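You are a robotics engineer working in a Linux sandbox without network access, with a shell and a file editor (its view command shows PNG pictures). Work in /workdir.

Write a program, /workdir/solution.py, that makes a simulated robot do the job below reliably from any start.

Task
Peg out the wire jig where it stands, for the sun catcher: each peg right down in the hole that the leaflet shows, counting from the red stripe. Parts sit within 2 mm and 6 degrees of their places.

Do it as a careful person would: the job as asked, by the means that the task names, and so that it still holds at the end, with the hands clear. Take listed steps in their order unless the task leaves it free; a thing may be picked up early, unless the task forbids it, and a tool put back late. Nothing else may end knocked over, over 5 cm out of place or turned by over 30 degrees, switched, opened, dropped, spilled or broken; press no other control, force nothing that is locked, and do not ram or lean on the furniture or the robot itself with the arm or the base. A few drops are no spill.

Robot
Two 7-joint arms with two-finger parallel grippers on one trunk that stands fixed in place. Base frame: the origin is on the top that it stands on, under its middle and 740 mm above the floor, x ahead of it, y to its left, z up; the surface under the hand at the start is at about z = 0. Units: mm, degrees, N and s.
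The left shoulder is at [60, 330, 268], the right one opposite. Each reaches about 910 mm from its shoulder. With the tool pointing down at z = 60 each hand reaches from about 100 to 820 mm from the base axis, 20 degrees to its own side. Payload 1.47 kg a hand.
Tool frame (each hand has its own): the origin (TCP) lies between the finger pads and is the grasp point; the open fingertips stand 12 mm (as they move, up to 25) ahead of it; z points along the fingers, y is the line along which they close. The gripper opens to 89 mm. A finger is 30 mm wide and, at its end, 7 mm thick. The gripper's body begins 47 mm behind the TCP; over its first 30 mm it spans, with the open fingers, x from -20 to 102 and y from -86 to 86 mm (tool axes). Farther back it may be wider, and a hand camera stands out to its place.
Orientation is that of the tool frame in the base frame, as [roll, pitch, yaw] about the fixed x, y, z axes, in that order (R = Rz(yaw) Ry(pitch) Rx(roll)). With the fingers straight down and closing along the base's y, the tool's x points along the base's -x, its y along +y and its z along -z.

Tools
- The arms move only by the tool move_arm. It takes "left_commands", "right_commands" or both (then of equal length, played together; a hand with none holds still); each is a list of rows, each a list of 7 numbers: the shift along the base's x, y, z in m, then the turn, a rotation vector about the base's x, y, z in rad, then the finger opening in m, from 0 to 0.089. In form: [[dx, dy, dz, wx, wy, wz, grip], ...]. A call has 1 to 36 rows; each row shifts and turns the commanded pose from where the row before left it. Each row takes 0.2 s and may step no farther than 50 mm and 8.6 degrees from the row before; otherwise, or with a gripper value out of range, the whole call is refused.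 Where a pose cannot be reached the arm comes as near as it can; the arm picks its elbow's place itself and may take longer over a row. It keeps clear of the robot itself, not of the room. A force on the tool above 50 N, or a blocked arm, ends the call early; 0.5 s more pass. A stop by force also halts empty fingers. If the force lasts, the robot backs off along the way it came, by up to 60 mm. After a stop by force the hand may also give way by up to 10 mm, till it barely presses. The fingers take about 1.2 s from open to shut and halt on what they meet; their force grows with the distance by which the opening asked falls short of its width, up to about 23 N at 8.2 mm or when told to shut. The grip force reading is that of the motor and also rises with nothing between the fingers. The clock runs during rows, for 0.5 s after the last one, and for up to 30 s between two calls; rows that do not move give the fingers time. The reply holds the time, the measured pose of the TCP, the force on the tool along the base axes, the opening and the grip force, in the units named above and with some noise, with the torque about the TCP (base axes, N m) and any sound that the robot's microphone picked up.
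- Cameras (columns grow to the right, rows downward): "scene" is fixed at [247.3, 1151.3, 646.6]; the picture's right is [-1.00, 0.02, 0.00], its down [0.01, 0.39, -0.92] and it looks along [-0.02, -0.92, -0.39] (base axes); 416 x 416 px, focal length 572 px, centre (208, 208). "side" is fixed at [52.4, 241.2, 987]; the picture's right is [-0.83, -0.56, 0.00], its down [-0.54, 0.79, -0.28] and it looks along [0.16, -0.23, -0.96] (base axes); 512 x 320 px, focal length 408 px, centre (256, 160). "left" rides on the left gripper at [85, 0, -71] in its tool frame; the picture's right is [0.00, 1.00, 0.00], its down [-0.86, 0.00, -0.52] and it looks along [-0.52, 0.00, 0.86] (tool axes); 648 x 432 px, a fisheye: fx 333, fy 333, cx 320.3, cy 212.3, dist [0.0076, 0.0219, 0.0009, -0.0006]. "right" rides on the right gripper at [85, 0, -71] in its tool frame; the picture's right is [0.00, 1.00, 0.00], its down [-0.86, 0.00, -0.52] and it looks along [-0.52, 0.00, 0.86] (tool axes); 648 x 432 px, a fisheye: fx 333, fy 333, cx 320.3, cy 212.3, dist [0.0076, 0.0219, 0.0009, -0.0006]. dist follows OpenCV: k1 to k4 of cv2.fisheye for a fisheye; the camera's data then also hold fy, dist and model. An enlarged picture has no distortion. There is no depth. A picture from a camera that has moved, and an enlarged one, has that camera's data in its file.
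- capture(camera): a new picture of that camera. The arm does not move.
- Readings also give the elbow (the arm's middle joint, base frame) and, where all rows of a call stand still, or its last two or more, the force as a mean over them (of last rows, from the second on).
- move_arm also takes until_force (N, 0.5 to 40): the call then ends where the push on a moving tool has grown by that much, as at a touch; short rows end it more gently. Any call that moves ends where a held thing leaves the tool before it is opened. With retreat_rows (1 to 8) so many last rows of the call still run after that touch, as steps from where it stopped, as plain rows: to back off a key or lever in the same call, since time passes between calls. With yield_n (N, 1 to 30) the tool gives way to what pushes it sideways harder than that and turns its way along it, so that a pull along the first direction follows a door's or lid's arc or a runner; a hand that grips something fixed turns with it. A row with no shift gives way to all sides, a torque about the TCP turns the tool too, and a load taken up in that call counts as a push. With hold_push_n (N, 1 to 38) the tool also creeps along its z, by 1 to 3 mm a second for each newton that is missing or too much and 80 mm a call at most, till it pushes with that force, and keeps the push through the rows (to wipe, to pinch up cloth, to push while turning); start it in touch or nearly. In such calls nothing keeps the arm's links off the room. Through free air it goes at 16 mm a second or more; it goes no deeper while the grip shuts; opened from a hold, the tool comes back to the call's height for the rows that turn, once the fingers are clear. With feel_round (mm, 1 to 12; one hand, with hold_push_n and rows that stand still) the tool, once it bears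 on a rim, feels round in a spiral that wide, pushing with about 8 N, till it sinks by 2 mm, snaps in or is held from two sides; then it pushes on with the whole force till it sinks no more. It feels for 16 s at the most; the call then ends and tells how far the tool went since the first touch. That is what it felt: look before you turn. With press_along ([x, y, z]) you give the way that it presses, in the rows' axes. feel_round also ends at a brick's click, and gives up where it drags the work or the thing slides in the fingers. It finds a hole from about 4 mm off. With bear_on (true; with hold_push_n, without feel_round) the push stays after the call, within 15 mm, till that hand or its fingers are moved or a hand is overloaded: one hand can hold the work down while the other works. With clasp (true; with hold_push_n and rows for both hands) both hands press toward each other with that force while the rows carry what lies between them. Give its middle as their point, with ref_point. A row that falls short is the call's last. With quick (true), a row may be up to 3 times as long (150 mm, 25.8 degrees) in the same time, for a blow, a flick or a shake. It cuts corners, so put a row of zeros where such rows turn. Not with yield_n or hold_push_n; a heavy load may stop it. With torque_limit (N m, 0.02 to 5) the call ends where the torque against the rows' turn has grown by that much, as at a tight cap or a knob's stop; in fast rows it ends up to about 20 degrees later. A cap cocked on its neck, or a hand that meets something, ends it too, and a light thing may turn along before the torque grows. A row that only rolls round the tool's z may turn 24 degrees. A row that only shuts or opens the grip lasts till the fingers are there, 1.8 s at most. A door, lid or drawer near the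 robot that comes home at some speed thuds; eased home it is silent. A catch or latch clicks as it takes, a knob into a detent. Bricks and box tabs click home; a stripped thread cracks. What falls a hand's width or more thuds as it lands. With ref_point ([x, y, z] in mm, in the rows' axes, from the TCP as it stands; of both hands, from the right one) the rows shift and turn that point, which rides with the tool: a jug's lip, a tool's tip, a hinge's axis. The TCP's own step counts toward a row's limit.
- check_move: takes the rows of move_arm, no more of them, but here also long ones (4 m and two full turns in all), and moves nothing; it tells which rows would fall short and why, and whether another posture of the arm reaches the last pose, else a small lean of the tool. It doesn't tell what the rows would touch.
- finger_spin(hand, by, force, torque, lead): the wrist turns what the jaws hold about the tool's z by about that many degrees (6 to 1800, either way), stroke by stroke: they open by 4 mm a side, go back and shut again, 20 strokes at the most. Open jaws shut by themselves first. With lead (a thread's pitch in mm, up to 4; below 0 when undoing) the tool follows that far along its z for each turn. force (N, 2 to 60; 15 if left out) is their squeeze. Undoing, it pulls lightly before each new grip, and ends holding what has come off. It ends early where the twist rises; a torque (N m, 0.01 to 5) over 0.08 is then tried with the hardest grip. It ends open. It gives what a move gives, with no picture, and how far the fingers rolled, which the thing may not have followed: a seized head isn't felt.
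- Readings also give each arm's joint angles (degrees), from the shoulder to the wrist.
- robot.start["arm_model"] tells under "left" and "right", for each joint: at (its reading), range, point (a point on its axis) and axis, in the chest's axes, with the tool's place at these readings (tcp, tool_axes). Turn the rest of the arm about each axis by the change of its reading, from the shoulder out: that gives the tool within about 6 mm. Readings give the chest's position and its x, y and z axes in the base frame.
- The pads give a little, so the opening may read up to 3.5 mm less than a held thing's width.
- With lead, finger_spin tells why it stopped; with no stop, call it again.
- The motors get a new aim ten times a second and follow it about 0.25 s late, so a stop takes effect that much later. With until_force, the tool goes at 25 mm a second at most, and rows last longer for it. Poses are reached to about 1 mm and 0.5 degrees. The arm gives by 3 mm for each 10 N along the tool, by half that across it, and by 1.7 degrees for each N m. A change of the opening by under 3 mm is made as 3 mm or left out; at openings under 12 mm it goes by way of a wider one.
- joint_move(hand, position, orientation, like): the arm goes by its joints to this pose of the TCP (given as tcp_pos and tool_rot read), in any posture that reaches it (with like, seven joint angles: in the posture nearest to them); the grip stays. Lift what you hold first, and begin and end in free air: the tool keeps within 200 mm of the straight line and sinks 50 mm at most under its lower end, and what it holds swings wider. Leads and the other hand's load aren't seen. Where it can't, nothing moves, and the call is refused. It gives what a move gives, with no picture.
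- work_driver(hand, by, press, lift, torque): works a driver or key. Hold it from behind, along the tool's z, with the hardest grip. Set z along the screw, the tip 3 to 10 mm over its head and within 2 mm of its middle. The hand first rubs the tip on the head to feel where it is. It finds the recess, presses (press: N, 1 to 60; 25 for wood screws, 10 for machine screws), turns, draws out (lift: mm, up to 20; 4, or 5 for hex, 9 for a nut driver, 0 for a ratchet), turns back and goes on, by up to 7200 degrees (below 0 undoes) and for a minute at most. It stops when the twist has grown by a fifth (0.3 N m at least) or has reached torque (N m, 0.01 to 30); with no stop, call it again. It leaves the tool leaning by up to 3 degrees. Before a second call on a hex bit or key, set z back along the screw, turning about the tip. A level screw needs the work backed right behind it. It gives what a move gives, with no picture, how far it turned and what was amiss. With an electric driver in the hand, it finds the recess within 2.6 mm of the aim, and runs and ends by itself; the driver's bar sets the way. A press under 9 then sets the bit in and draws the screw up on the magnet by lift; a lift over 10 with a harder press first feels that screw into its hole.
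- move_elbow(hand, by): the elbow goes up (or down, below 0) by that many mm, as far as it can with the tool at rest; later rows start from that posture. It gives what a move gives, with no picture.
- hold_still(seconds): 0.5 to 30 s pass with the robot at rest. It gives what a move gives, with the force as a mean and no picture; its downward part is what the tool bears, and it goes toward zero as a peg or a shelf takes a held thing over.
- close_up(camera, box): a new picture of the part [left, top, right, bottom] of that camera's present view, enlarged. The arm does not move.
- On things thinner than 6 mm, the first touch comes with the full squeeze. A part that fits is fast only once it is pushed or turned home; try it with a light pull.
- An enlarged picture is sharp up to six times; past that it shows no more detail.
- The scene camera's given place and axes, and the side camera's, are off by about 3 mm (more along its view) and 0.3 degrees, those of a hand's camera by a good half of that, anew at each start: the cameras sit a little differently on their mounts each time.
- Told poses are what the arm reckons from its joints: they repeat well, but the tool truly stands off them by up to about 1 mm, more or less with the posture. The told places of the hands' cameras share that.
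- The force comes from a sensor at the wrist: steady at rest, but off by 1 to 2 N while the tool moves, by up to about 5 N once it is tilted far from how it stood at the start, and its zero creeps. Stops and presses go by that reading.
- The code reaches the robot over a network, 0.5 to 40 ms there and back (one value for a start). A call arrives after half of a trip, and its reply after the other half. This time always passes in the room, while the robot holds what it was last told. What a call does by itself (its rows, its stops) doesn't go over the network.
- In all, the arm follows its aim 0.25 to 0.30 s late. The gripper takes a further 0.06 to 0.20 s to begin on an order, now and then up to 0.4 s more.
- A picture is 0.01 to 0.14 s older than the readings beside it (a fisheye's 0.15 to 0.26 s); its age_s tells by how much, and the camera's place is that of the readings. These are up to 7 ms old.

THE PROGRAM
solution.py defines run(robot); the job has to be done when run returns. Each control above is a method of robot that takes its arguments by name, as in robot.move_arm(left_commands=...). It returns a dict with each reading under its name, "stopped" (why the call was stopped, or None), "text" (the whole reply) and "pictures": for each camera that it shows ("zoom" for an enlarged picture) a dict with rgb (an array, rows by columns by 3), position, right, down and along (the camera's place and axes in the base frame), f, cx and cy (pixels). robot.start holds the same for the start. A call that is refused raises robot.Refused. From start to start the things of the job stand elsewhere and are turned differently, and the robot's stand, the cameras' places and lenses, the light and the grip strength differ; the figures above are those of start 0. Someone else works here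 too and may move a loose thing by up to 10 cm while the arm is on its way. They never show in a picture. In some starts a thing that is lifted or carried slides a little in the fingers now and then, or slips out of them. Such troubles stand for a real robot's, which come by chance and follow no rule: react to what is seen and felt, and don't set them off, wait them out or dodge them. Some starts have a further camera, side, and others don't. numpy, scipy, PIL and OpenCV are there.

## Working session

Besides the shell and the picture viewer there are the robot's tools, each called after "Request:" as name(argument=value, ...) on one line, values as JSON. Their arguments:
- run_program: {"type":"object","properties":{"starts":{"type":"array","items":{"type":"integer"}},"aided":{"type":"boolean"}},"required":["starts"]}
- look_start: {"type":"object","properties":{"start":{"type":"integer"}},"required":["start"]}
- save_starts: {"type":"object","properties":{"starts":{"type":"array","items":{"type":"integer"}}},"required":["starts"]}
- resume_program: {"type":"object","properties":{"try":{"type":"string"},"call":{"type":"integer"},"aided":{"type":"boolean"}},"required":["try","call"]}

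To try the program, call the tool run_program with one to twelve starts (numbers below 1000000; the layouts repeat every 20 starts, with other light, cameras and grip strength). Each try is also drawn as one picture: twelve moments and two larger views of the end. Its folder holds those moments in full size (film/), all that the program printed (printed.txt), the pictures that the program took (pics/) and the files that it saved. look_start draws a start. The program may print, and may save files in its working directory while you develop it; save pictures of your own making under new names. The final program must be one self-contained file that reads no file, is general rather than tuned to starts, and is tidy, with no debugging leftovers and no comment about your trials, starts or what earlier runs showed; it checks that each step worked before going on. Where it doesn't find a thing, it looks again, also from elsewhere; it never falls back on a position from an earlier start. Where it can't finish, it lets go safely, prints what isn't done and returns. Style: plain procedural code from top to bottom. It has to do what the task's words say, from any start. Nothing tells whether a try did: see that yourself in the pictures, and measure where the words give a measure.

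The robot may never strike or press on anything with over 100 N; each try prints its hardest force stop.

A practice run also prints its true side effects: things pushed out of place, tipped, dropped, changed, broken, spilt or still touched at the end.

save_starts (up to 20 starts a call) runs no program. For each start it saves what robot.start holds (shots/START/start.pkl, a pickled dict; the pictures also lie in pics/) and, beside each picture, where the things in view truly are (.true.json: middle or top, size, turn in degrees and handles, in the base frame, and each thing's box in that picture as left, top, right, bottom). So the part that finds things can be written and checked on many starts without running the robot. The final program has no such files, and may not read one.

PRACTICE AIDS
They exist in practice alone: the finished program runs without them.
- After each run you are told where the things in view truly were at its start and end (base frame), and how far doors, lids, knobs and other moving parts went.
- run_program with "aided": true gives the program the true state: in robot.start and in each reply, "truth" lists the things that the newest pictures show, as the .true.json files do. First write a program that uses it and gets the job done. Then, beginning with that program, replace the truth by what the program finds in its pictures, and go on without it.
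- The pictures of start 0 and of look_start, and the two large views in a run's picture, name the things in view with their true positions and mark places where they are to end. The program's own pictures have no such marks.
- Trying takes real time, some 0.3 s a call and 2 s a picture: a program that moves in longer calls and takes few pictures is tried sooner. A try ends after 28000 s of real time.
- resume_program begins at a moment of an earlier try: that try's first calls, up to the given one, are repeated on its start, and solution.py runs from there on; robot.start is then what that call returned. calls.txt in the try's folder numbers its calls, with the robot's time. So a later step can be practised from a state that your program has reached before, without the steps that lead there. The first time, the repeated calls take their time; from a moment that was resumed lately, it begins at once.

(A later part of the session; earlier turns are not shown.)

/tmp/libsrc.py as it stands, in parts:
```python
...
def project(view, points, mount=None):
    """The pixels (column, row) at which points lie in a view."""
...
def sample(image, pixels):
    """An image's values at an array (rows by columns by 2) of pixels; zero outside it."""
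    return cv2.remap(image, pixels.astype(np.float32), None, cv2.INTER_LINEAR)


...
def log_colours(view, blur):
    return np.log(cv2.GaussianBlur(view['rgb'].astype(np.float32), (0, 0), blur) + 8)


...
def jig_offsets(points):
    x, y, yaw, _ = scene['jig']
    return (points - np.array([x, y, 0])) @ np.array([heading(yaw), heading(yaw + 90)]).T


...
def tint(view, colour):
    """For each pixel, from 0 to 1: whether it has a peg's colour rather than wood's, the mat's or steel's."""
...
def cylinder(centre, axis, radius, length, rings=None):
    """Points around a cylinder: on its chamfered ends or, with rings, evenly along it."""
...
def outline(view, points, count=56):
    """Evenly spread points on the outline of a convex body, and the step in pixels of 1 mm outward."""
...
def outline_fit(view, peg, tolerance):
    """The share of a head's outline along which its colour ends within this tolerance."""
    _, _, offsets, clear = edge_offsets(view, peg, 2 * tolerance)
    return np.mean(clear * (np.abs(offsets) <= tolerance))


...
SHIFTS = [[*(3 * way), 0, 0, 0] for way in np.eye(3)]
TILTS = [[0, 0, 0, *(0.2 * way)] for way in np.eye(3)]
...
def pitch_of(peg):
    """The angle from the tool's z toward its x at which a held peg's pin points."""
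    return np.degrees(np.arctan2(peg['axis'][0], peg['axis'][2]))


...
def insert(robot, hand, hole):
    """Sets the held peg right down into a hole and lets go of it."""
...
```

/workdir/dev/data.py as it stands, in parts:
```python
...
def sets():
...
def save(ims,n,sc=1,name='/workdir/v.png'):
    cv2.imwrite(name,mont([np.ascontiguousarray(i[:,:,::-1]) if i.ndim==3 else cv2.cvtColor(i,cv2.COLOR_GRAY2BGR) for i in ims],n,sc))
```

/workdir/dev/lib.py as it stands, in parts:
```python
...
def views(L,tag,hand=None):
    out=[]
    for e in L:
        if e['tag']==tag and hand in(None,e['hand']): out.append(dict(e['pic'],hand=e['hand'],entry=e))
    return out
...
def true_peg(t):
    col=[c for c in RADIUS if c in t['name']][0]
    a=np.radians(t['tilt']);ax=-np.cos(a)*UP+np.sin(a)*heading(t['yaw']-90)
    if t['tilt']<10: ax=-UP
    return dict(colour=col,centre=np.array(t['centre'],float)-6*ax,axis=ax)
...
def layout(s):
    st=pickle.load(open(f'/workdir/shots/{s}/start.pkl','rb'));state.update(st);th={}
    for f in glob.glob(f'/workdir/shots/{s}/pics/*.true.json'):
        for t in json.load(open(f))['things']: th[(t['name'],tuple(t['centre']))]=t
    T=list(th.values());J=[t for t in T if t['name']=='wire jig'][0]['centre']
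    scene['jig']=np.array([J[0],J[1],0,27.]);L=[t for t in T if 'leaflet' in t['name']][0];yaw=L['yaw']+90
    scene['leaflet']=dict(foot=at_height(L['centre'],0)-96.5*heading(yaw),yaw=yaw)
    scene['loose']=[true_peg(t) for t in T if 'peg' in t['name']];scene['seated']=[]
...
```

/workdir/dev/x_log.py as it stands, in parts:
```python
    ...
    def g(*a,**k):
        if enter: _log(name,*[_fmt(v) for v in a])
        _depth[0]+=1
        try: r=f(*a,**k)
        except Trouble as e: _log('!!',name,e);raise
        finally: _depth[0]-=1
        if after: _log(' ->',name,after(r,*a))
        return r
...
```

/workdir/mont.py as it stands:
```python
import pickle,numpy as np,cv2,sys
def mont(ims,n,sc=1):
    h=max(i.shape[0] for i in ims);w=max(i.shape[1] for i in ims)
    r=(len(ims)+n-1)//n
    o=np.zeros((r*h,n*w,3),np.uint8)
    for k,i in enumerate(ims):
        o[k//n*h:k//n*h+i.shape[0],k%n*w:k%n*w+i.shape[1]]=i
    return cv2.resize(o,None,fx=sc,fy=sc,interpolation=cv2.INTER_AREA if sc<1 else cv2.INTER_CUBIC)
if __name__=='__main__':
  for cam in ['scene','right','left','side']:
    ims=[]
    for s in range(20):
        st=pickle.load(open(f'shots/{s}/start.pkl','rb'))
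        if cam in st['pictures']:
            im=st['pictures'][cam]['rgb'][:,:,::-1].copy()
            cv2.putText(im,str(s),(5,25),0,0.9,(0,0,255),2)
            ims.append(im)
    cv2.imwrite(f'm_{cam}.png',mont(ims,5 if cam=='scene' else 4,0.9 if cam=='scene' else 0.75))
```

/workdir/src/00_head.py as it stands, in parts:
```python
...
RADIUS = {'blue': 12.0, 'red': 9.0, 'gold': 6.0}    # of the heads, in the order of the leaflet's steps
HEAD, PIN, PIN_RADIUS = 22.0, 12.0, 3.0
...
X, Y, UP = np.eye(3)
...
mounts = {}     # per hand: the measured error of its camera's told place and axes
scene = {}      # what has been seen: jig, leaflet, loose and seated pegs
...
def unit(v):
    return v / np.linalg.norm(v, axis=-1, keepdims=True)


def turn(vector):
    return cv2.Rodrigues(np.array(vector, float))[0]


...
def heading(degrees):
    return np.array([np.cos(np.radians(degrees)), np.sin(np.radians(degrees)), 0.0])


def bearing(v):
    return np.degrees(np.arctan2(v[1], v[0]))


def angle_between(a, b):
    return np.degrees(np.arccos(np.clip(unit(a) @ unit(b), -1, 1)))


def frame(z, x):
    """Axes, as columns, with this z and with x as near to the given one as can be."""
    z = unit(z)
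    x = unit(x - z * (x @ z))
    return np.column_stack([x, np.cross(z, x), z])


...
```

View /workdir/runs/010_start4/film.png

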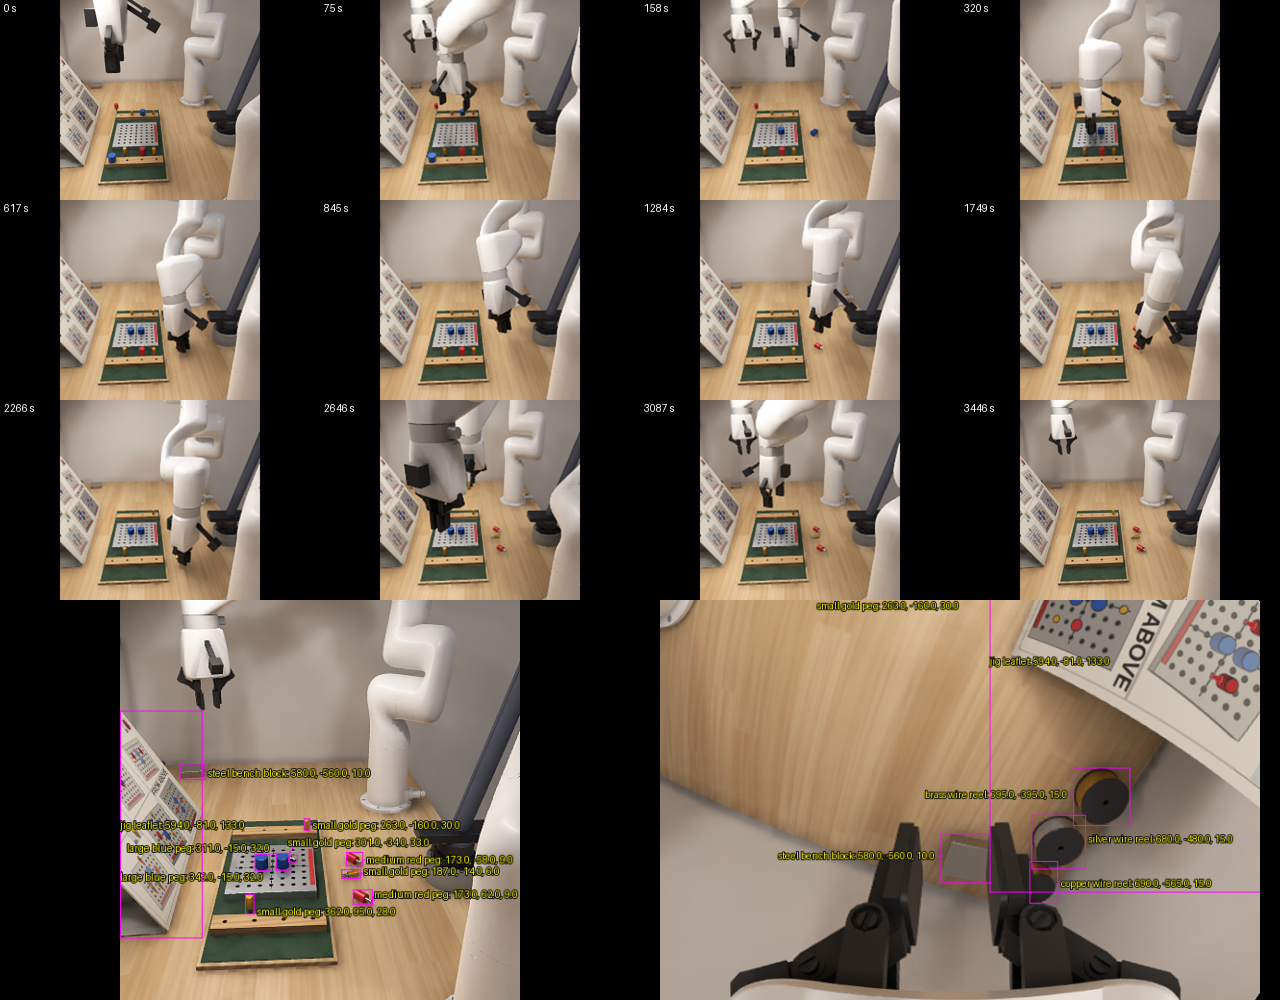

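```bash
cd /workdir && cat > dev/vw.py <<'E'
from lib import *
def load(run):
    V=pickle.load(open(glob.glob(f'/workdir/runs/{run}*/views.pkl')[0],'rb'))
    return V
def view_of(e):
    v=dict(e['pic']);v['rgb']=cv2.imdecode(v['rgb'],1)[:,:,::-1].copy()
    for c in RADIUS: v.pop(c,None)
    mounts.update(e['mounts']);scene.update(e['scene']);return v
def draw(v,peg,col=(0,255,0),im=None):
    im=v['rgb'].copy() if im is None else im
    on,_=outline(v,cylinder(peg['centre'],peg['axis'],RADIUS[peg['colour']],HEAD))
    for p in project(v,on): cv2.circle(im,(int(round(p[0])),int(round(p[1]))),2,col,-1)
    on,_=outline(v,cylinder(peg['centre']+peg['axis']*17,peg['axis'],3,12),24)
    for p in project(v,on): cv2.circle(im,(int(round(p[0])),int(round(p[1]))),1,col,-1)
    return im
def truth_near(e,colour,near):
    T=[t for t in e['truth'] or [] if colour+' peg' in t['name']]
    return min(T,key=lambda t:np.linalg.norm(np.array(t['centre'])-near)) if T else None
E
cat > /tmp/a.py <<'E'
import sys;sys.path.insert(0,'dev')
from vw import *
V=load('010');ims=[]
for k in (16,22,50,51,52,57,67,71):
    e=V[k];v=view_of(e);h=v['hand'];p,a=e['pose'];g=e['held'][h]
    peg=dict(g,centre=p+a@g['centre'],axis=a@g['axis'])
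    im=draw(v,peg);print(k,im.shape,g['centre'],pitch_of(g))
    ims.append(im)
save(ims,4,0.7,'v.png')
E
cat dev/data.py | tail -15; python /tmp/a.py
```

```text
import pickle,glob,cv2,numpy as np,sys
sys.path.insert(0,'/workdir')
from mont import mont
def sets():
    out={}
    for f in ['runs/006_start0/data.pkl']+sorted(glob.glob('/workdir/runs/007_start*/data.pkl')):
        f=f if f.startswith('/') else '/workdir/'+f
        L=pickle.load(open(f,'rb'))
        for e in L:
            e['pic']['rgb']=cv2.imdecode(e['pic']['rgb'],1)
        out[int(f.split('start')[1].split('/')[0])]=L
    return dict(sorted(out.items()))
def save(ims,n,sc=1,name='/workdir/v.png'):
    cv2.imwrite(name,mont([np.ascontiguousarray(i[:,:,::-1]) if i.ndim==3 else cv2.cvtColor(i,cv2.COLOR_GRAY2BGR) for i in ims],n,sc))
16 (648, 648, 3) [-0.18 -0.   20.01] 6.212030323694273e-18
22 (648, 648, 3) [ 0.27  0.   19.13] -0.1
50 (648, 648, 3) [-17.17  -0.    18.33] 90.92880467472291
51 (648, 648, 3) [-16.27  -0.    16.93] 88.78524732992277
52 (648, 648, 3) [ 0.3  -0.   24.87] 0.10194183493516795
57 (648, 648, 3) [ 0.31 -0.   19.07] -0.19999999999999998
67 (648, 648, 3) [-16.6    0.    17.54] 87.83506328825976
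71 (648, 648, 3) [-16.92  -0.    17.98] 90.45041490544087
```

View /workdir/v.png

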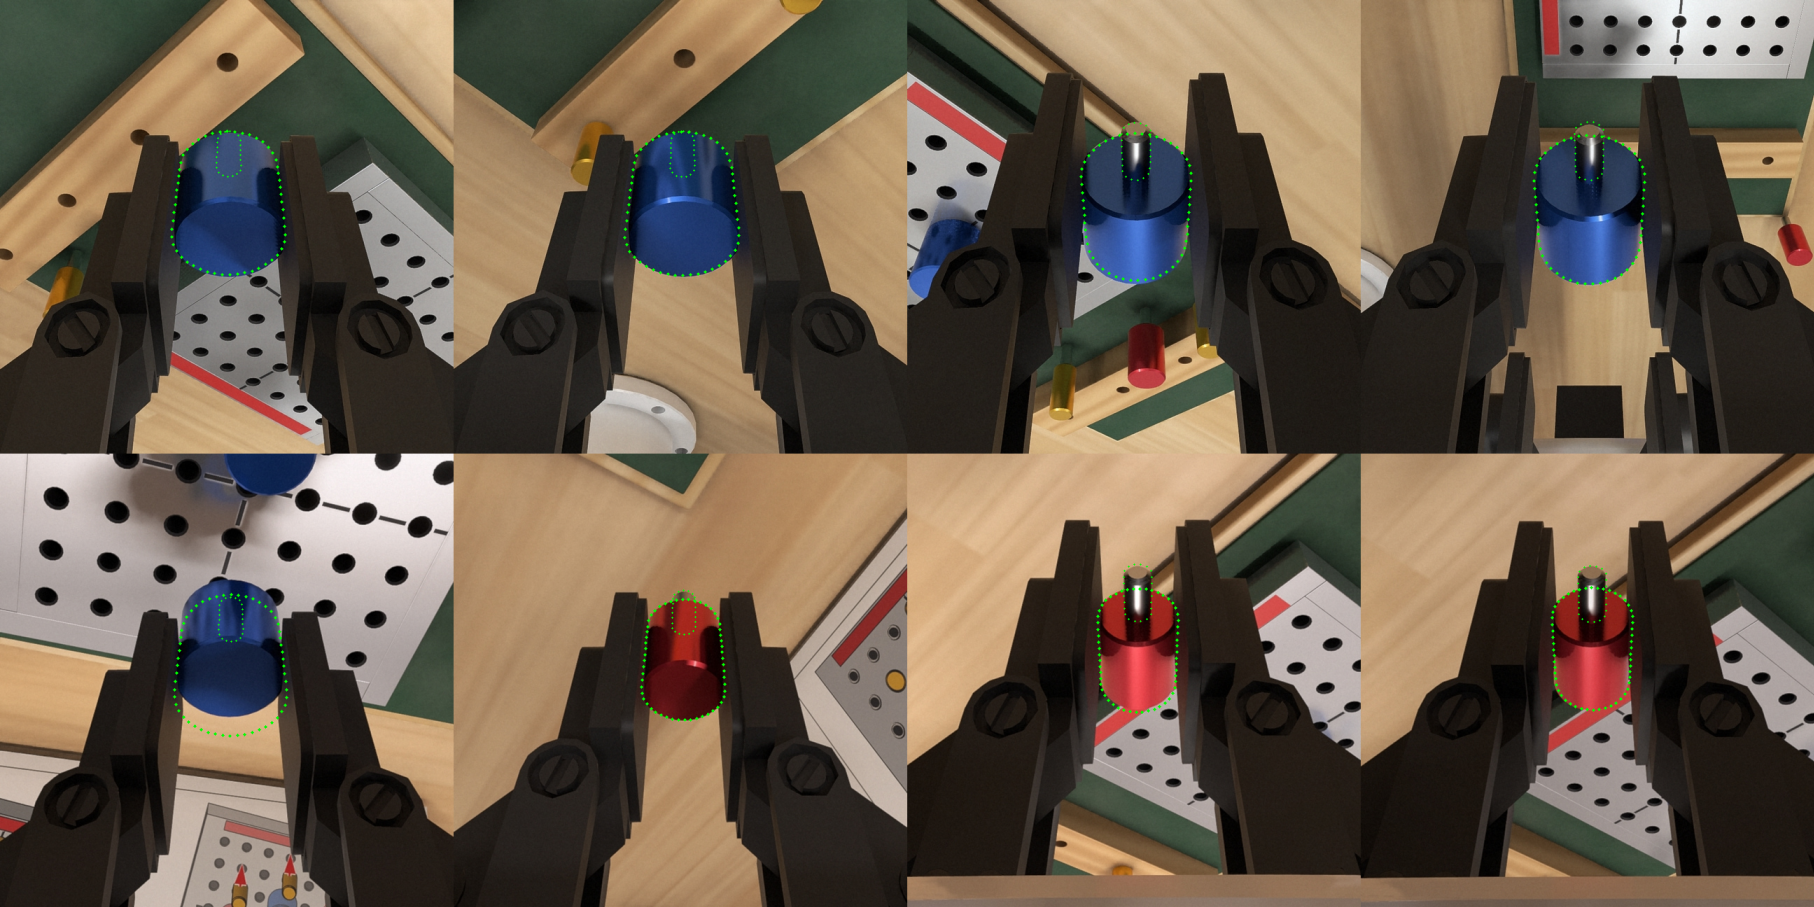

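```bash
cd /workdir && cat > /tmp/a.py <<'E'
import sys;sys.path.insert(0,'dev')
from vw import *
V=load('010');ims=[]
for k,e in enumerate(V):
    if e['half'] in(70,35) and 170<e['t']<230:
        v=view_of(e);peg=dict(colour='blue',centre=np.array([188.2,-35.7,12]),axis=unit(np.array([-69,-72,0.])))
        im=draw(v,peg);print(k,e['t'],e['half'],e['pose'][0],bearing(e['pose'][1][:,0]))
        ims+=[im,np.dstack([(tint(v,'blue')*255).astype(np.uint8)]*3)]
save(ims[:6],6,0.5,'v.png')
E
python /tmp/a.py; grep -n "gold" runs/010_start4/log.txt | head -40 | cut -c1-220
```

```text
29 176.3 70 [187.7 -36.4 109.8] 79.8
30 178.9 70 [187.8 -35.7 109.9] 40.00000000000001
31 185.9 35 [175.4 -50.1 109.8] -133.6
38 214.6 70 [186.5 -36.6 109.5] 79.99999999999999
39 217.2 70 [187.  -36.6 109.7] 40.2
40 224.2 35 [175.9 -49.9 109.8] -133.7
493:2119.0  fill_hole  gold (-3, 0)
494:2125.5     -> inspect gold c[270.5 101.9  33.3] a[   0    0 -100] f0.98 true d[-0.5 -0.9  0.7] tilt 0
501:2144.9      !! insert the gold peg has turned in the fingers
502:2144.9    !! fill_hole the gold peg has turned in the fingers
511:2181.5  fill_hole  gold (-3, 0)
512:2189.9     -> inspect gold c[ 353.2 -160.    35.5] a[   0    0 -100] f0.68 true d[-0.2 -0.   0.5] tilt 0
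519:2206.1      !! insert the gold peg has turned in the fingers
520:2206.1    !! fill_hole the gold peg has turned in the fingers
529:2242.6  fill_hole  gold (-3, 0)
530:2250.7     -> inspect gold c[189.9 129.9   5. ] a[-74  64 -19] f0.80 true d[-0.4 -0.8  2.1] tilt 90
539:2290.3      !! hand_over the left fingers missed the gold peg
540:2290.3    !! fill_hole the left fingers missed the gold peg
549:2345.0  fill_hole  gold (-3, 0)
550:2352.4     -> inspect gold c[175.4 138.6   4.2] a[-72  67 -17] f0.82 true d[-0.1 -1.6  2.8] tilt 90
558:2387.1     -> inspect gold c[168.8  92.6   4.7] a[96 25 14] f0.80 true d[-0.5 -0.1  0.5] tilt 90
567:2421.5      !! hand_over the left fingers missed the gold peg
568:2421.5    !! fill_hole the left fingers missed the gold peg
577:2474.1  fill_hole  gold (-3, 0)
578:2481.5     -> inspect gold c[177.5 139.1   4.2] a[-70  69 -16] f0.80 true d[-0.3 -1.3  2.8] tilt 90
586:2516.1     -> inspect gold c[182.7 148.4   5.1] a[-95 -26 -19] f0.79 true d[-0.  -0.9  2.1] tilt 90
595:2558.2      !! hand_over the left fingers missed the gold peg
596:2558.2    !! fill_hole the left fingers missed the gold peg
605:2611.9  fill_hole  gold (-3, 0)
606:2619.3     -> inspect gold c[176.7 139.4   4.9] a[-72  66 -20] f0.79 true d[-0.3 -1.4  2.3] tilt 90
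615:2658.9      !! hand_over the left fingers missed the gold peg
616:2658.9    !! fill_hole the left fingers missed the gold peg
625:2711.7  fill_hole  gold (-2, -2)
626:2719.1     -> inspect gold c[177.7 139.    4.9] a[-71  68 -19] f0.80 true d[-0.4 -1.1  2.2] tilt 90
635:2758.8      !! hand_over the left fingers missed the gold peg
636:2758.8    !! fill_hole the left fingers missed the gold peg
645:2810.1  fill_hole  gold (-2, -2)
646:2817.4     -> inspect gold c[178.2  58.6  22.3] a[-67  72 -17] f0.75 true d[-0.2 -1.9  2.7] tilt 90
661:2889.1        !! check_hold the gold peg is not between the left pads
662:2889.1      !! insert the gold peg is not between the left pads
663:2889.1    !! fill_hole the gold peg is not between the left pads
669:2918.2  fill_hole  gold (-2, -2)
670:2924.7     -> inspect gold c[306.9 -37.6  31.7] a[-79  61  -9] f0.72 true d[-1.2 -0.1  1.9] tilt 90
671:2924.7      !! pick there is no room to take the gold peg at [307. -38.  32.]
672:2924.7    !! fill_hole there is no room to take the gold peg at [307. -38.  32.]
678:2948.3  fill_hole  gold (-2, -2)
```

View /workdir/v.png

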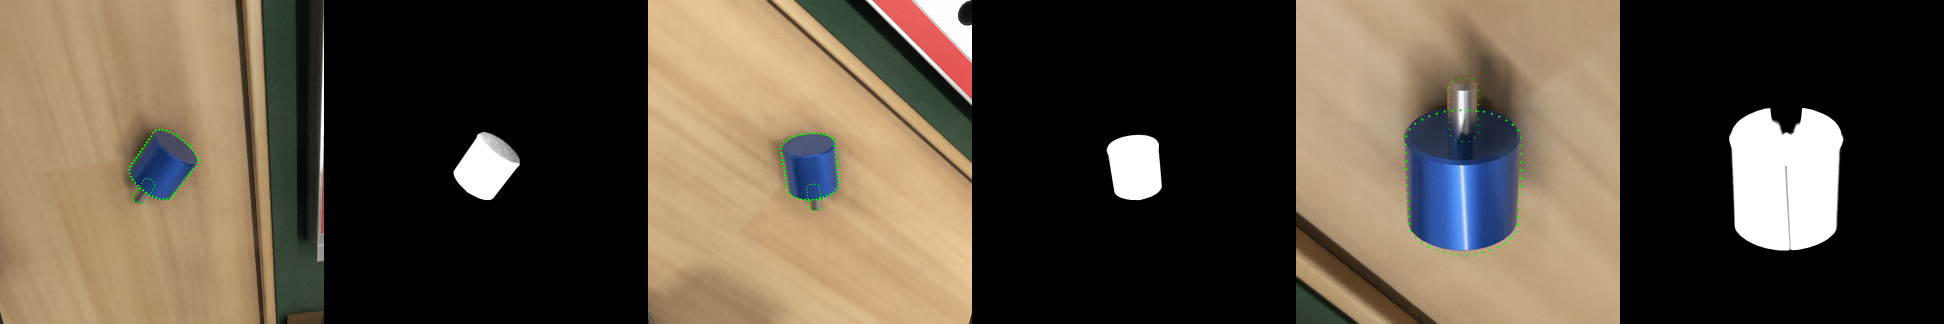

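```bash
cd /workdir && cat dev/t_peg.py dev/t_pp.py; cat dev/collect.py | head -80
```

```text
from lib import *
import time
D=sets();M=pickle.load(open('dev/mounts.pkl','rb'))
E=[]
for s,L in D.items():
    mounts.update(M[s][0]);V=views(L,'peg')
    for a,b in zip(V[::2],V[1::2]):
        t=true_peg(a['entry']['peg']);t0=time.time()
        p=fit_loose_peg([a,b],t['colour'],t['centre']+[3,-3,4])
        if p is None: print(s,t,'NONE');continue
        e=p['centre']-t['centre'];an=angle_between(p['axis'],t['axis'])
        E.append([*e,an,p['fit'],*p['dbg']])
        if np.abs(e).max()>1.3 or an>1 or p['fit']<0.7 or t['axis'][2]>-.9 or p['dbg'][1]>0.15: print(s,t['colour'],t['centre'],t['axis'],'err',e,'%.1f fit %.2f'%(an,p['fit']),np.array(p['dbg']),'%.2fs'%(time.time()-t0))
E=np.array(E);print(len(E),np.median(E,0),E.std(0))
for s,L in D.items():
    mounts.update(M[s][0]);V=views(L,'survey')+views(L,'lookout')+views(L,'calib');P=all_pegs(L)
    for VV,nm in((V[:3],'3'),(V,'all')):
        out=[]
        for c in RADIUS:
            H=spot_heads(VV,c);T=[p for p in P if p['colour']==c]
            out+=['%s%.1f'%(c[0],min([np.linalg.norm(h-p['centre']) for h in H]+[99])) for p in T]
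            out+=['X%s%s'%(c[0],(h-[*M[s][1][:2],0]).round()) for h in H if min(np.linalg.norm(h-p['centre']) for p in T)>8]
        print(s,nm,*out)
from lib import *
import lib
D=sets()
for a,b in ((0.5,0.5),(0,0),(0,0.5),(1,0.5)):
    lib.principal_point=lambda v:np.array([v['cx'],v['cy']])-(a if 'dist' in v else b)
    E=[];Ms=[]
    for s in (0,1,2,3,7,8,9,11,12,14):
        L=D[s];mounts.update(left=np.zeros(6),right=np.zeros(6));J=search_jig(views(L,'lookout')[0])
        for h in SIDE:
            mounts[h],J2=fit_mount(views(L,'calib',h),J);Ms.append(mounts[h])
            for v,w in zip(views(L,'calibzoom',h),views(L,'calib',h)):
                E.append(hole_errors(v,holes_in(v,J2),J2).reshape(-1,2).mean(0))
    print(a,b,np.mean(E,0),np.std(E,0),np.mean(Ms,0),np.std(Ms,0))
save([views(D[5],'lookout')[0]['rgb'],views(D[14],'lookout')[0]['rgb']],2)
import numpy as np, cv2, pickle
from scipy.spatial.transform import Rotation as Rot
np.set_printoptions(precision=2,suppress=True,linewidth=200)
S={}
def keep(r):
    S.update({k:v for k,v in r.items() if k!='pictures'}); return r
def pose(h):
    return np.array(S[h+'_tcp_pos'],float), Rot.from_euler('xyz',S[h+'_tool_rot'],degrees=True).as_matrix()
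def frame(z,x):
    z=np.array(z,float);z/=np.linalg.norm(z);x=np.array(x,float);x-=z*(x@z);x/=np.linalg.norm(x)
    return np.column_stack([x,np.cross(z,x),z])
def down(az):
    a=np.radians(az);return frame([0,0,-1],[np.cos(a),np.sin(a),0])
G={'left':89,'right':89}
def rows_to(h,way,step=30,turn=8):
    p,R=pose(h);rows=[]
    for q,Q in way:
        q=p if q is None else np.array(q,float);Q=R if Q is None else Q
        w=Rot.from_matrix(Q@R.T).as_rotvec();d=q-p
        n=int(max(1,np.ceil(np.linalg.norm(d)/step),np.ceil(np.degrees(np.linalg.norm(w))/turn)))
        rows+=[list(d/n/1000)+list(w/n)+[G[h]/1000]]*n;p,R=q,Q
    return rows
def go(robot,h,way,grip=None,step=30,turn=8,still=0,**kw):
    if grip is not None:G[h]=grip
    rows=rows_to(h,way,step,turn)+[[0]*6+[G[h]/1000]]*still
    for i in range(0,len(rows),36):
        r=keep(robot.move_arm(**{h+'_commands':rows[i:i+36]},**kw))
        if r['stopped']: print('STOP',r['stopped']);break
    return r
def rep(h,tag=''):
    print(tag,h,S[h+'_tcp_pos'],S[h+'_tool_rot'],S[h+'_joint angles'],'F',S[h+'_force'],'w',S[h+'_gripper_width'],S[h+'_gripper_force'])
def chk(robot,h,way):
    t=robot.check_move(**{h+'_commands':rows_to(h,way,200,45)})['text'];print('   chk',h,t);return t
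from scipy.optimize import least_squares
def fk(h,q):
    m=S['arm_model'][h];R=np.eye(3);t=np.zeros(3);pts=[]
    for a,p,ax,v in zip(m['at'],m['point'],m['axis'],q):
        p=np.array(p);pts.append(R@p+t);ax=np.array(ax)/np.linalg.norm(ax)
        Q=cv2.Rodrigues(ax*np.radians(v-a))[0];t=t+R@(p-Q@p);R=R@Q
    c=np.array(S['chest position'])
    return R@m['tcp']+t+c,R@np.array(m['tool_axes']).T,np.array(pts)+c
def ik(h,p,R):
    sg=1 if h=='right' else -1;sh=np.array(S['arm_model'][h]['point'][0])
    w=np.array(p)-R[:,2]*200-sh;phi=sg*np.degrees(np.arctan2(w[1],w[0]));az=sg*np.degrees(np.arctan2(R[1,0]+R[1,2]*0,R[0,0]))
    flat=R[2,2]>-0.7
    seed=[phi,-20,165,90,90,-150] if flat else [phi,0,140,0,40,(phi-az+180)%360-180]
    def f(v):
        a,B,_=fk(h,np.insert(v,2,0));return np.r_[a-p,200*Rot.from_matrix(B@R.T).as_rotvec()]
    r=least_squares(f,seed);return np.insert(r.x,2,0),r.cost
def jm(robot,h,p,R):
    q,c=ik(h,np.array(p,float),R);t0=S['t']
    try:
        r=keep(robot.joint_move(hand=h,position=[float(v) for v in p],orientation=[float(v) for v in Rot.from_matrix(R).as_euler('xyz',degrees=True)],like=[float(v) for v in q]))
        print('jm',h,p,'want',q.round(0),round(c,2),'got',S[h+'_joint angles'],S[h+'_tcp_pos'],'el',S[h+'_elbow'],'dt %.1f'%(S['t']-t0),r['stopped'],[k for k in r if not k.startswith(('left','right','chest','text','truth','pictures','t','stopped'))])
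    except robot.Refused as e: print('REFUSED',h,p,q.round(0),e)
import json
def swing(robot,h,p,R):
    q,c=ik(h,np.array(p,float),R)
    try: keep(robot.joint_move(hand=h,position=[float(v) for v in p],orientation=[float(v) for v in Rot.from_matrix(R).as_euler('xyz',degrees=True)],like=[float(v) for v in q]))
    except robot.Refused: print('refused',h,p,q);go(robot,h,[(p,R)])
    if S['stopped']: print('STOP',S['stopped'])
def zoom(robot,h,P,half=45):
    p,R=pose(h);o=p+R@[85,0,-71];C=R@np.array([[0,1,0],[-.8555,0,-.518],[-.518,0,.8555]]).T
    x=C.T@(np.array(P)-o);r=np.hypot(x[0],x[1]);th=np.arctan2(r,x[2]);u=np.array([320.3,212.3])+333*th*x[:2]/max(r,1e-9);k=333*half/np.linalg.norm(x)
    return robot.close_up(camera=h,box=[int(max(0,u[0]-k)),int(max(0,u[1]-k)),int(min(648,u[0]+k)),int(min(432,u[1]+k))])
LOG=[]
def snap(tag,h,r,**kw):
    pic=list(r['pictures'].values())[0]
    LOG.append(dict(tag=tag,hand=h,pic={k:(cv2.imencode('.png',v)[1] if k=='rgb' else v) for k,v in pic.items()},truth=r['truth'],pose=pose(h),q=S[h+'_joint angles'],w=S[h+'_gripper_width'],**kw))
def run(robot):
    keep(robot.start)
    T=robot.start['truth'];J=np.array([t for t in T if t['name']=='wire jig'][0]['centre'],float)
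    Lf=[t for t in T if 'leaflet' in t['name']][0]
    SG={'right':1,'left':-1}
    def azi(h,p,j7):
        phi=np.degrees(np.arctan2(SG[h]*p[1]+330,p[0]-60));return SG[h]*(phi-j7)
    def park(h):
        p=[390,-SG[h]*400,200];m=(pose(h)[0]+p)/2;go(robot,h,[(m,down(azi(h,m,-65))),(p,down(azi(h,p,0)))],step=40,grip=40);swing(robot,h,p,down(azi(h,p,0)));G[h]=89
    def to(h,p,az):
        if abs(S[h+'_joint angles'][6])<20:
```

```bash
cd /workdir && cat > dev/fit2.py <<'E'
from vw import *
import lib
P=dict(bias=0.5,rim=1.0,side=0.6)
def rim_offsets(view, peg, reach):
    toward = view['position'] - peg['centre']
    axes = frame(peg['axis'] * np.sign(toward @ peg['axis']), toward)
    radius = RADIUS[peg['colour']] - 0.3
    arc = np.array([peg['centre'] + axes @ (radius * heading(a) + (HEAD / 2 - 0.3) * UP) for a in range(-64, 65, 8)])
    pixels = project(view, arc)
    outward = unit(np.gradient(pixels, axis=0) @ [[0, -1], [1, 0]]) * view['f'] / (-toward @ view['along'])
    offsets = np.linspace(-reach - 0.5, reach + 0.5, int(20 * reach) + 11)
    if 'lc' not in view: view['lc']=log_colours(view, 1.2)
    profiles = sample(view['lc'], pixels[:, None] + outward[:, None] * offsets[:, None])
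    change = np.linalg.norm(ndimage.gaussian_filter(profiles, (1, 2, 0), order=(0, 1, 0), mode='nearest'), axis=2) * 10
    change = ndimage.gaussian_filter1d(change, 3, axis=1, mode='nearest')
    best = np.argmax(change * np.exp(-0.5 * (offsets / reach) ** 2), axis=1)
    clear = np.clip(change[np.arange(len(arc)), best] / 0.5 - 0.2, 0, 1)
    return arc, outward, offsets[best], clear
def fit_head(views, peg, freedoms, reaches=(8, 8, 6, 4, 3, 2, 1.5, 1, 1)):
    freedoms = np.array(freedoms, float);n=len(freedoms);m=n+2*len(views)
    for reach in reaches:
        rows, wanted = [0.5 * np.eye(m)], [np.zeros(m)]
        for k,view in enumerate(views):
            for kind,f in enumerate((edge_offsets,rim_offsets)):
                if kind and (reach>4 or not P['rim']): continue
                on, outward, offsets, clear = f(view, peg, reach)
                moved = on + 0.01 * (freedoms[:, None, :3] + np.cross(freedoms[:, None, 3:], on - peg['centre']))
                slope = 100 * ((project(view, moved) - project(view, on)) * outward).sum(2) / (outward ** 2).sum(1)
                weight = np.sqrt(clear / (1 + (2.5 * offsets / reach) ** 2))*(P['rim'] if kind else 1)
                B=np.zeros((len(on),2*len(views)))
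                if not kind:
                    B[:,2*k]=P['bias'];B[:,2*k+1]=P['side']*(np.abs((on-peg['centre'])@peg['axis'])<10)
                rows.append(np.hstack([slope.T,B]) * weight[:, None])
                wanted.append(offsets * weight)
        sol=np.linalg.lstsq(np.concatenate(rows), np.concatenate(wanted), rcond=None)[0]
        move = sol[:n] @ freedoms
        peg = dict(peg, centre=peg['centre'] + move[:3], axis=turn(move[3:]) @ peg['axis'])
    return dict(peg, fit=np.mean([outline_fit(view, peg, 0.5) for view in views]),bias=sol[n:],rim=np.mean([np.mean(c*(np.abs(o)<0.5)) for _,_,o,c in (rim_offsets(v,peg,1) for v in views)]))
lib.fit_head=fit_head
E
cat > /tmp/b.py <<'E'
import sys;sys.path.insert(0,'dev')
from fit2 import *
import re
D=sets();M=pickle.load(open('dev/mounts.pkl','rb'))
cases=[]
for s,L in D.items():
    V=views(L,'peg')
    for a,b in zip(V[::2],V[1::2]): cases.append((M[s][0],[a,b],true_peg(a['entry']['peg']),a['entry']['peg']))
V=load('010');seen=set()
for k,e in enumerate(V[:-1]):
    if e['half']==70 and V[k+1]['half']==70:
        T=[t for t in V[k+1]['truth'] if 'peg' in t['name']];t=min(T,key=lambda t:np.linalg.norm(np.array(t['centre'])-e['target']))
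        key=tuple(np.round(np.array(t['centre'])/3))
        if key in seen: continue
        seen.add(key);cases.append((e['mounts'],[view_of(e),view_of(V[k+1])],true_peg(t),t))
print(len(cases))
for p in (dict(bias=0,side=0,rim=0),dict(bias=.5,side=0,rim=0),dict(bias=.3,side=.6,rim=0),dict(bias=.5,side=0,rim=1),dict(bias=.3,side=.6,rim=1),dict(bias=0,side=.6,rim=1),dict(bias=.5,side=0,rim=1.5)):
    P.update(p);U=[];Ly=[]
    for m,vs,t,T in cases:
        mounts.update(m);lying=T['tilt']>60 and T['tilt']<120
        if lying:
            f=max((fit_head(vs,dict(t,centre=np.array(T['centre'])+[2.,-2,2],axis=heading(a)),SHIFTS+TILTS) for a in range(0,180,30)),key=lambda f:f['fit']+f['rim']/3)
            mid=min((f['centre']+s*6*f['axis'] for s in(1,-1)),key=lambda c:np.linalg.norm(c-T['centre']))
            Ly.append([*(mid-T['centre'])[:2],f['centre'][2]-T['centre'][2],np.degrees(np.arcsin(abs(f['axis'][2]))),f['fit'],f['rim']])
        else:
            f=fit_head(vs,dict(t,centre=t['centre']+[2,-2,2]),SHIFTS+TILTS)
            U.append([*(f['centre']-t['centre']),angle_between(f['axis'],t['axis']),f['fit'],f['rim']])
    U=np.array(U);Ly=np.array(Ly)
    print(p,'\n up',len(U),np.mean(U,0),np.std(U,0),np.abs(U).max(0),'\n ly',len(Ly),np.mean(Ly,0),np.std(Ly,0),np.abs(Ly).max(0))
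E
time python /tmp/b.py
```

```text
113
{'bias': 0, 'side': 0, 'rim': 0} 
 up 88 [-0.08 -0.02 -0.    1.11  0.85  0.66] [0.7  0.63 0.94 1.1  0.14 0.21] [3.16 4.08 7.   5.48 1.   1.  ] 
 ly 25 [ 0.37  0.68 -0.4   3.29  0.89  0.52] [0.48 0.75 0.9  4.41 0.08 0.25] [ 1.23  2.05  3.11 12.6   1.    0.83]
{'bias': 0.5, 'side': 0, 'rim': 0} 
 up 88 [-0.19  0.03  0.37  1.01  0.84  0.69] [0.59 0.44 0.52 0.76 0.14 0.2 ] [1.95 1.38 2.28 3.96 1.   1.  ] 
 ly 25 [ 0.43  0.59 -0.18  1.42  0.91  0.57] [0.45 0.64 0.5  2.22 0.09 0.18] [ 1.42  1.48  1.3  11.59  1.    0.85]
{'bias': 0.3, 'side': 0.6, 'rim': 0} 
 up 88 [-0.14  0.04  0.27  0.73  0.85  0.67] [0.56 0.42 0.45 0.71 0.14 0.21] [1.86 1.52 2.25 3.26 1.   1.  ] 
 ly 25 [ 0.41  0.59 -0.19  1.67  0.91  0.56] [0.42 0.63 0.47 2.23 0.09 0.16] [ 1.32  1.47  1.25 11.94  1.    0.84]
{'bias': 0.5, 'side': 0, 'rim': 1} 
 up 88 [-0.11  0.09  0.39  1.41  0.84  0.84] [0.64 0.61 1.   0.64 0.15 0.14] [2.16 3.9  6.79 4.17 1.   1.  ] 
 ly 25 [ 0.43  0.63 -0.09  1.78  0.91  0.65] [0.43 0.62 0.46 1.92 0.08 0.15] [1.22 1.52 1.13 9.69 1.   0.93]
{'bias': 0.3, 'side': 0.6, 'rim': 1} 
 up 88 [-0.1   0.06  0.27  1.43  0.84  0.84] [0.62 0.5  0.76 0.62 0.14 0.14] [1.97 2.15 4.39 4.01 1.   1.  ] 
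 ly 25 [ 0.41  0.65 -0.11  1.78  0.91  0.66] [0.43 0.62 0.48 1.91 0.08 0.15] [1.22 1.53 1.31 9.69 1.   0.93]
{'bias': 0, 'side': 0.6, 'rim': 1} 
 up 88 [-0.07  0.05  0.18  1.29  0.85  0.84] [0.59 0.43 0.57 0.67 0.14 0.13] [1.95 1.31 3.29 3.93 1.   1.  ] 
 ly 25 [ 0.39  0.67 -0.24  2.02  0.9   0.66] [0.43 0.68 0.67 2.03 0.07 0.16] [1.18 1.62 1.85 9.71 1.   0.95]
{'bias': 0.5, 'side': 0, 'rim': 1.5} 
 up 88 [-0.08  0.1   0.32  1.64  0.83  0.86] [0.66 0.66 1.13 0.63 0.14 0.12] [2.56 4.49 7.82 4.65 1.   1.  ] 
 ly 25 [ 0.43  0.68 -0.02  1.86  0.9   0.7 ] [0.44 0.65 0.53 1.94 0.08 0.16] [1.33 1.66 1.33 9.47 1.   0.93]
real	0m29.700s
user	0m27.933s
sys	0m1.857s
```

```bash
cd /workdir && cat > /tmp/c.py <<'E'
import sys;sys.path.insert(0,'dev')
from fit2 import *
V=load('010');n=0;seen=set()
for k,e in enumerate(V):
    if e['half']!=48: continue
    v=view_of(e);h=v['hand'];p,a=e['pose'];g=e['held'][h]
    key=(g['colour'],h,round(pitch_of(g)/10),round(bearing(a[:,0])/20))
    if key in seen: continue
    seen.add(key)
    peg=dict(g,centre=p+a@g['centre'],axis=a@g['axis']);x,y,z=a.T
    T=truth_near(e,g['colour'],peg['centre'])
    sight=unit(peg['centre']-v['position']);across=np.cross(sight,y)
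    fr=[[*(3*across),0,0,0],[*(.3*y),0,0,0],[*(.3*sight),0,0,0],[0,0,0,*(0.2*y)]]
    out=[]
    for rim in (0,1):
        P.update(bias=.3,side=.6,rim=rim)
        fs=[fit_head([v],dict(peg,axis=turn(np.radians(d)*y)@peg['axis']),fr,(4,3,2,1.5,1,1)) for d in(0,-20,20,-45,45,-70,70)]
        f=max(fs,key=lambda f:f['fit']+rim*f['rim']);d=f['centre']-peg['centre']
        out.append('dp %5.1f (%5.1f) ac %4.1f fit %.2f rim %.2f'%(np.degrees(np.arcsin(np.cross(peg['axis'],f['axis'])@y)),np.degrees(np.arcsin(np.cross(peg['axis'],fs[0]['axis'])@y)),d@across,f['fit'],f['rim']))
    print(k,h[0],g['colour'][0],'p %4.0f'%pitch_of(g),'tilt',T['tilt'],(np.array(T['centre'])-peg['centre']-6*peg['axis'])@a,'|',' | '.join(out))
E
time python /tmp/c.py
```

```text
16 l b p    0 tilt 1 [ 0.56 -1.03 -0.51] | dp  -0.4 ( -2.0) ac  0.4 fit 0.92 rim 0.16 | dp   1.8 (  1.8) ac  0.5 fit 0.90 rim 0.72
17 l b p   -2 tilt 2 [ 0.12 -0.83 -0.09] | dp   1.1 (  2.1) ac -0.4 fit 0.91 rim 0.52 | dp   4.5 (  4.3) ac -0.3 fit 0.89 rim 0.57
50 l b p   91 tilt 90 [ 0.99  0.26 -2.57] | dp  -4.0 ( -3.3) ac  0.5 fit 0.69 rim 0.82 | dp  -4.0 ( -2.9) ac  0.5 fit 0.69 rim 0.82
51 l b p   89 tilt 91 [ 1.03 -0.33 -0.85] | dp   2.0 (  3.6) ac  0.3 fit 0.74 rim 0.29 | dp  -1.0 ( -1.0) ac  0.2 fit 0.73 rim 0.94
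52 r b p    0 tilt 2 [ 2.42 -0.88  3.33] | dp  -1.8 ( -1.8) ac -4.1 fit 0.85 rim 0.19 | dp   4.2 (  4.2) ac -3.9 fit 0.73 rim 0.66
57 r r p   -0 tilt 0 [ 0.62 -0.92 -0.46] | dp -84.2 ( -5.4) ac  0.4 fit 0.60 rim 0.28 | dp  -2.1 ( -2.1) ac -0.0 fit 0.59 rim 0.76
67 r r p   88 tilt 90 [-0.77 -1.14  0.15] | dp   3.1 (  3.3) ac -0.3 fit 0.47 rim 0.47 | dp  -0.0 ( -0.0) ac -0.4 fit 0.49 rim 0.88
133 r r p    0 tilt 0 [-0.44  0.75  0.45] | dp  -4.8 ( -5.8) ac  0.1 fit 0.65 rim 0.13 | dp   2.4 (  2.4) ac  0.2 fit 0.63 rim 0.83
143 r r p   90 tilt 90 [-0.87  1.06  1.26] | dp  -1.0 (  1.6) ac -0.1 fit 0.64 rim 0.91 | dp  -2.3 ( -2.3) ac -0.1 fit 0.64 rim 0.95
305 r g p    0 tilt 0 [-0.19  0.35 -0.94] | dp   1.1 (  1.1) ac  0.7 fit 0.70 rim 0.59 | dp   2.0 (  1.2) ac  0.8 fit 0.77 rim 0.76
306 r g p   16 tilt 16 [ 6.13 -0.57 -7.89] | dp  -5.6 ( -5.6) ac  0.1 fit 0.40 rim 0.00 | dp -11.9 (-11.9) ac -0.2 fit 0.36 rim 1.00
316 r g p   -0 tilt 0 [ 0.33 -0.21 -0.19] | dp   1.6 (  1.6) ac -0.2 fit 0.70 rim 0.71 | dp  -1.5 ( -1.5) ac -0.2 fit 0.73 rim 0.59
327 r g p   79 tilt 90 [ 0.43 -0.75 -2.59] | dp   8.8 (  8.3) ac  0.6 fit 0.60 rim 0.59 | dp  10.7 (  4.4) ac  0.7 fit 0.61 rim 0.76
328 r g p   75 tilt 105 [10.21  0.02 -9.7 ] | dp   1.5 (  1.2) ac -0.4 fit 0.81 rim 0.44 | dp  10.4 (  2.1) ac -0.0 fit 0.79 rim 0.65
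338 r g p  -65 tilt 90 [ 0.32  0.6  -2.75] | dp  -9.4 ( -9.4) ac  1.2 fit 0.91 rim 0.12 | dp  -6.9 ( -6.9) ac  1.3 fit 0.93 rim 0.82
342 r g p   98 tilt 90 [ 0.12 -0.03 -0.41] | dp  76.8 ( -7.3) ac -0.3 fit 0.45 rim 0.12 | dp -10.0 (-10.0) ac  0.5 fit 0.40 rim 0.78
343 r g p   79 tilt 102 [ 9.12  0.49 -9.73] | dp  -5.6 ( -6.1) ac  0.3 fit 0.81 rim 0.37 | dp   6.6 ( -2.9) ac  0.9 fit 0.74 rim 0.53
357 r g p   79 tilt 90 [ 1.23 -1.16 -2.68] | dp   8.9 (  8.8) ac  0.5 fit 0.65 rim 0.53 | dp   6.8 (  6.8) ac  0.4 fit 0.63 rim 0.88
392 l g p   -0 tilt 19 [16.95  0.34  9.18] | dp   7.6 (  7.6) ac -7.9 fit 0.30 rim 0.43 | dp  57.8 ( 19.8) ac -7.4 fit 0.11 rim 0.94
393 l g p   28 tilt 90 [ 1.52  7.62 54.24] | dp   0.0 (  0.0) ac  0.0 fit 0.00 rim 0.00 | dp  21.0 (  5.8) ac -3.9 fit 0.00 rim 0.88
real	0m2.327s
user	0m2.407s
sys	0m0.112s
```

```bash
cd /workdir && cat dev/t_reach.py; cat > /tmp/d.py <<'E'
import sys;sys.path.insert(0,'dev')
from lib import *
for s in (7,14,19):
    layout(s);print(s,scene['jig'],scene['leaflet'])
    for p in scene['loose']: print('  ',p['colour'],jig_offsets(p['centre']),p['centre'][2],p['axis'])
E
python /tmp/d.py; ls runs/007_start14 runs/007_start7
```

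```text
from lib import *
def ok(h,p):
    for az in (90,-90):
        q=[posture(h,at_height(p,z),down(az)) for z in (p[2]+20,110)]
        if all(a is not None for a in q): return '%s(j3 %d j4 %d el %s)'%(h[0],q[0][2],q[0][3],chain(h,q[0])[2][3].round().astype(int)[:2])
    return h[0]+'-'
for s in range(20):
    layout(s)
    for p in scene['loose']+[dict(colour='hole',centre=jig_point(np.array(n[1:])*19.)+[0,0,11]) for n in PLAN]:
        r=[np.linalg.norm((p['centre']-shoulder(h))[:2]) for h in SIDE]
        if min(r)<(265 if p['colour']!='hole' else 290): print(s,p['colour'],p['centre'].round(),np.round(r),ok('left',p['centre']),ok('right',p['centre']))
7 [280.  35.   0.  27.] {'foot': array([416.5, -48. ,   0. ]), 'yaw': 0.0}
   blue [ 88. 212.] 34.0 [-0. -0. -1.]
   blue [ -22. -145.] 36.0 [-0. -0. -1.]
   red [  2. 224.] 23.0 [-0. -0. -1.]
   red [ 104. -170.] 23.0 [-0. -0. -1.]
   gold [-79. 226.] 23.0 [-0. -0. -1.]
   gold [ 23.35 236.15] 6.0 [-0.22  0.97 -0.  ]
   gold [-104. -152.] 23.0 [-0. -0. -1.]
   gold [  23. -145.] 36.0 [-0. -0. -1.]
14 [330.  85.   0.  27.] {'foot': array([481.74,  47.27,   0.  ]), 'yaw': 4.0}
   blue [106. 142.] 23.0 [-0. -0. -1.]
   blue [ -22. -145.] 36.0 [-0. -0. -1.]
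   red [-41. 224.] 23.0 [-0. -0. -1.]
   red [ 114. -138.] 23.0 [-0. -0. -1.]
   gold [-92. 200.] 34.0 [-0. -0. -1.]
   gold [ 62. 107.] 34.0 [-0. -0. -1.]
   gold [ -87. -165.] 36.0 [-0. -0. -1.]
   gold [   1. -107.] 34.0 [-0. -0. -1.]
19 [330. -65.   0.  27.] {'foot': array([496.44, -62.57,   0.  ]), 'yaw': -8.0}
   blue [ 98. 109.] 34.0 [-0. -0. -1.]
   blue [ -22. -145.] 36.0 [-0. -0. -1.]
   red [-34. 216.] 34.0 [-0. -0. -1.]
   red [ 107. -128.] 23.0 [-0. -0. -1.]
   gold [-100.  233.] 23.0 [-0. -0. -1.]
   gold [ 34. 108.] 34.0 [-0. -0. -1.]
   gold [ -91. -143.] 36.0 [-0. -0. -1.]
   gold [  23. -145.] 36.0 [-0. -0. -1.]
runs/007_start14:
calls.txt
data.pkl
film
film.png
pics
printed.txt
solution.py

runs/007_start7:
calls.txt
data.pkl
film
film.png
pics
printed.txt
solution.py
```

```bash
cd /workdir && cat > /tmp/d.py <<'E'
import sys;sys.path.insert(0,'dev')
from lib import *
D=sets();ims=[]
for s in (14,7):
    for v in views(D[s],'peg'):
        t=v['entry']['peg']
        if t['centre'][2]<20 and t['tilt']<20 or (s==14 and abs(t['centre'][0]-243)<3): print(s,t['name'],t['centre'],t['tilt']);ims.append(v['rgb'])
save(ims[:16],6,0.45)
E
python /tmp/d.py
```

```text
14 medium red peg [444.0, -53.0, 17.0] 0
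14 medium red peg [444.0, -53.0, 17.0] 0
14 large blue peg [436.0, 227.0, 17.0] 0
14 large blue peg [436.0, 227.0, 17.0] 0
14 medium red peg [289.0, 309.0, 17.0] 0
14 medium red peg [289.0, 309.0, 17.0] 0
14 small gold peg [243.0, -80.0, 30.0] 3
14 small gold peg [243.0, -80.0, 30.0] 3
7 medium red peg [384.0, -135.0, 17.0] 0
7 medium red peg [384.0, -135.0, 17.0] 0
7 small gold peg [201.0, 261.0, 17.0] 0
7 small gold peg [201.0, 261.0, 17.0] 0
7 medium red peg [282.0, 259.0, 17.0] 0
7 medium red peg [282.0, 259.0, 17.0] 0
7 small gold peg [176.0, -117.0, 17.0] 0
7 small gold peg [176.0, -117.0, 17.0] 0
```

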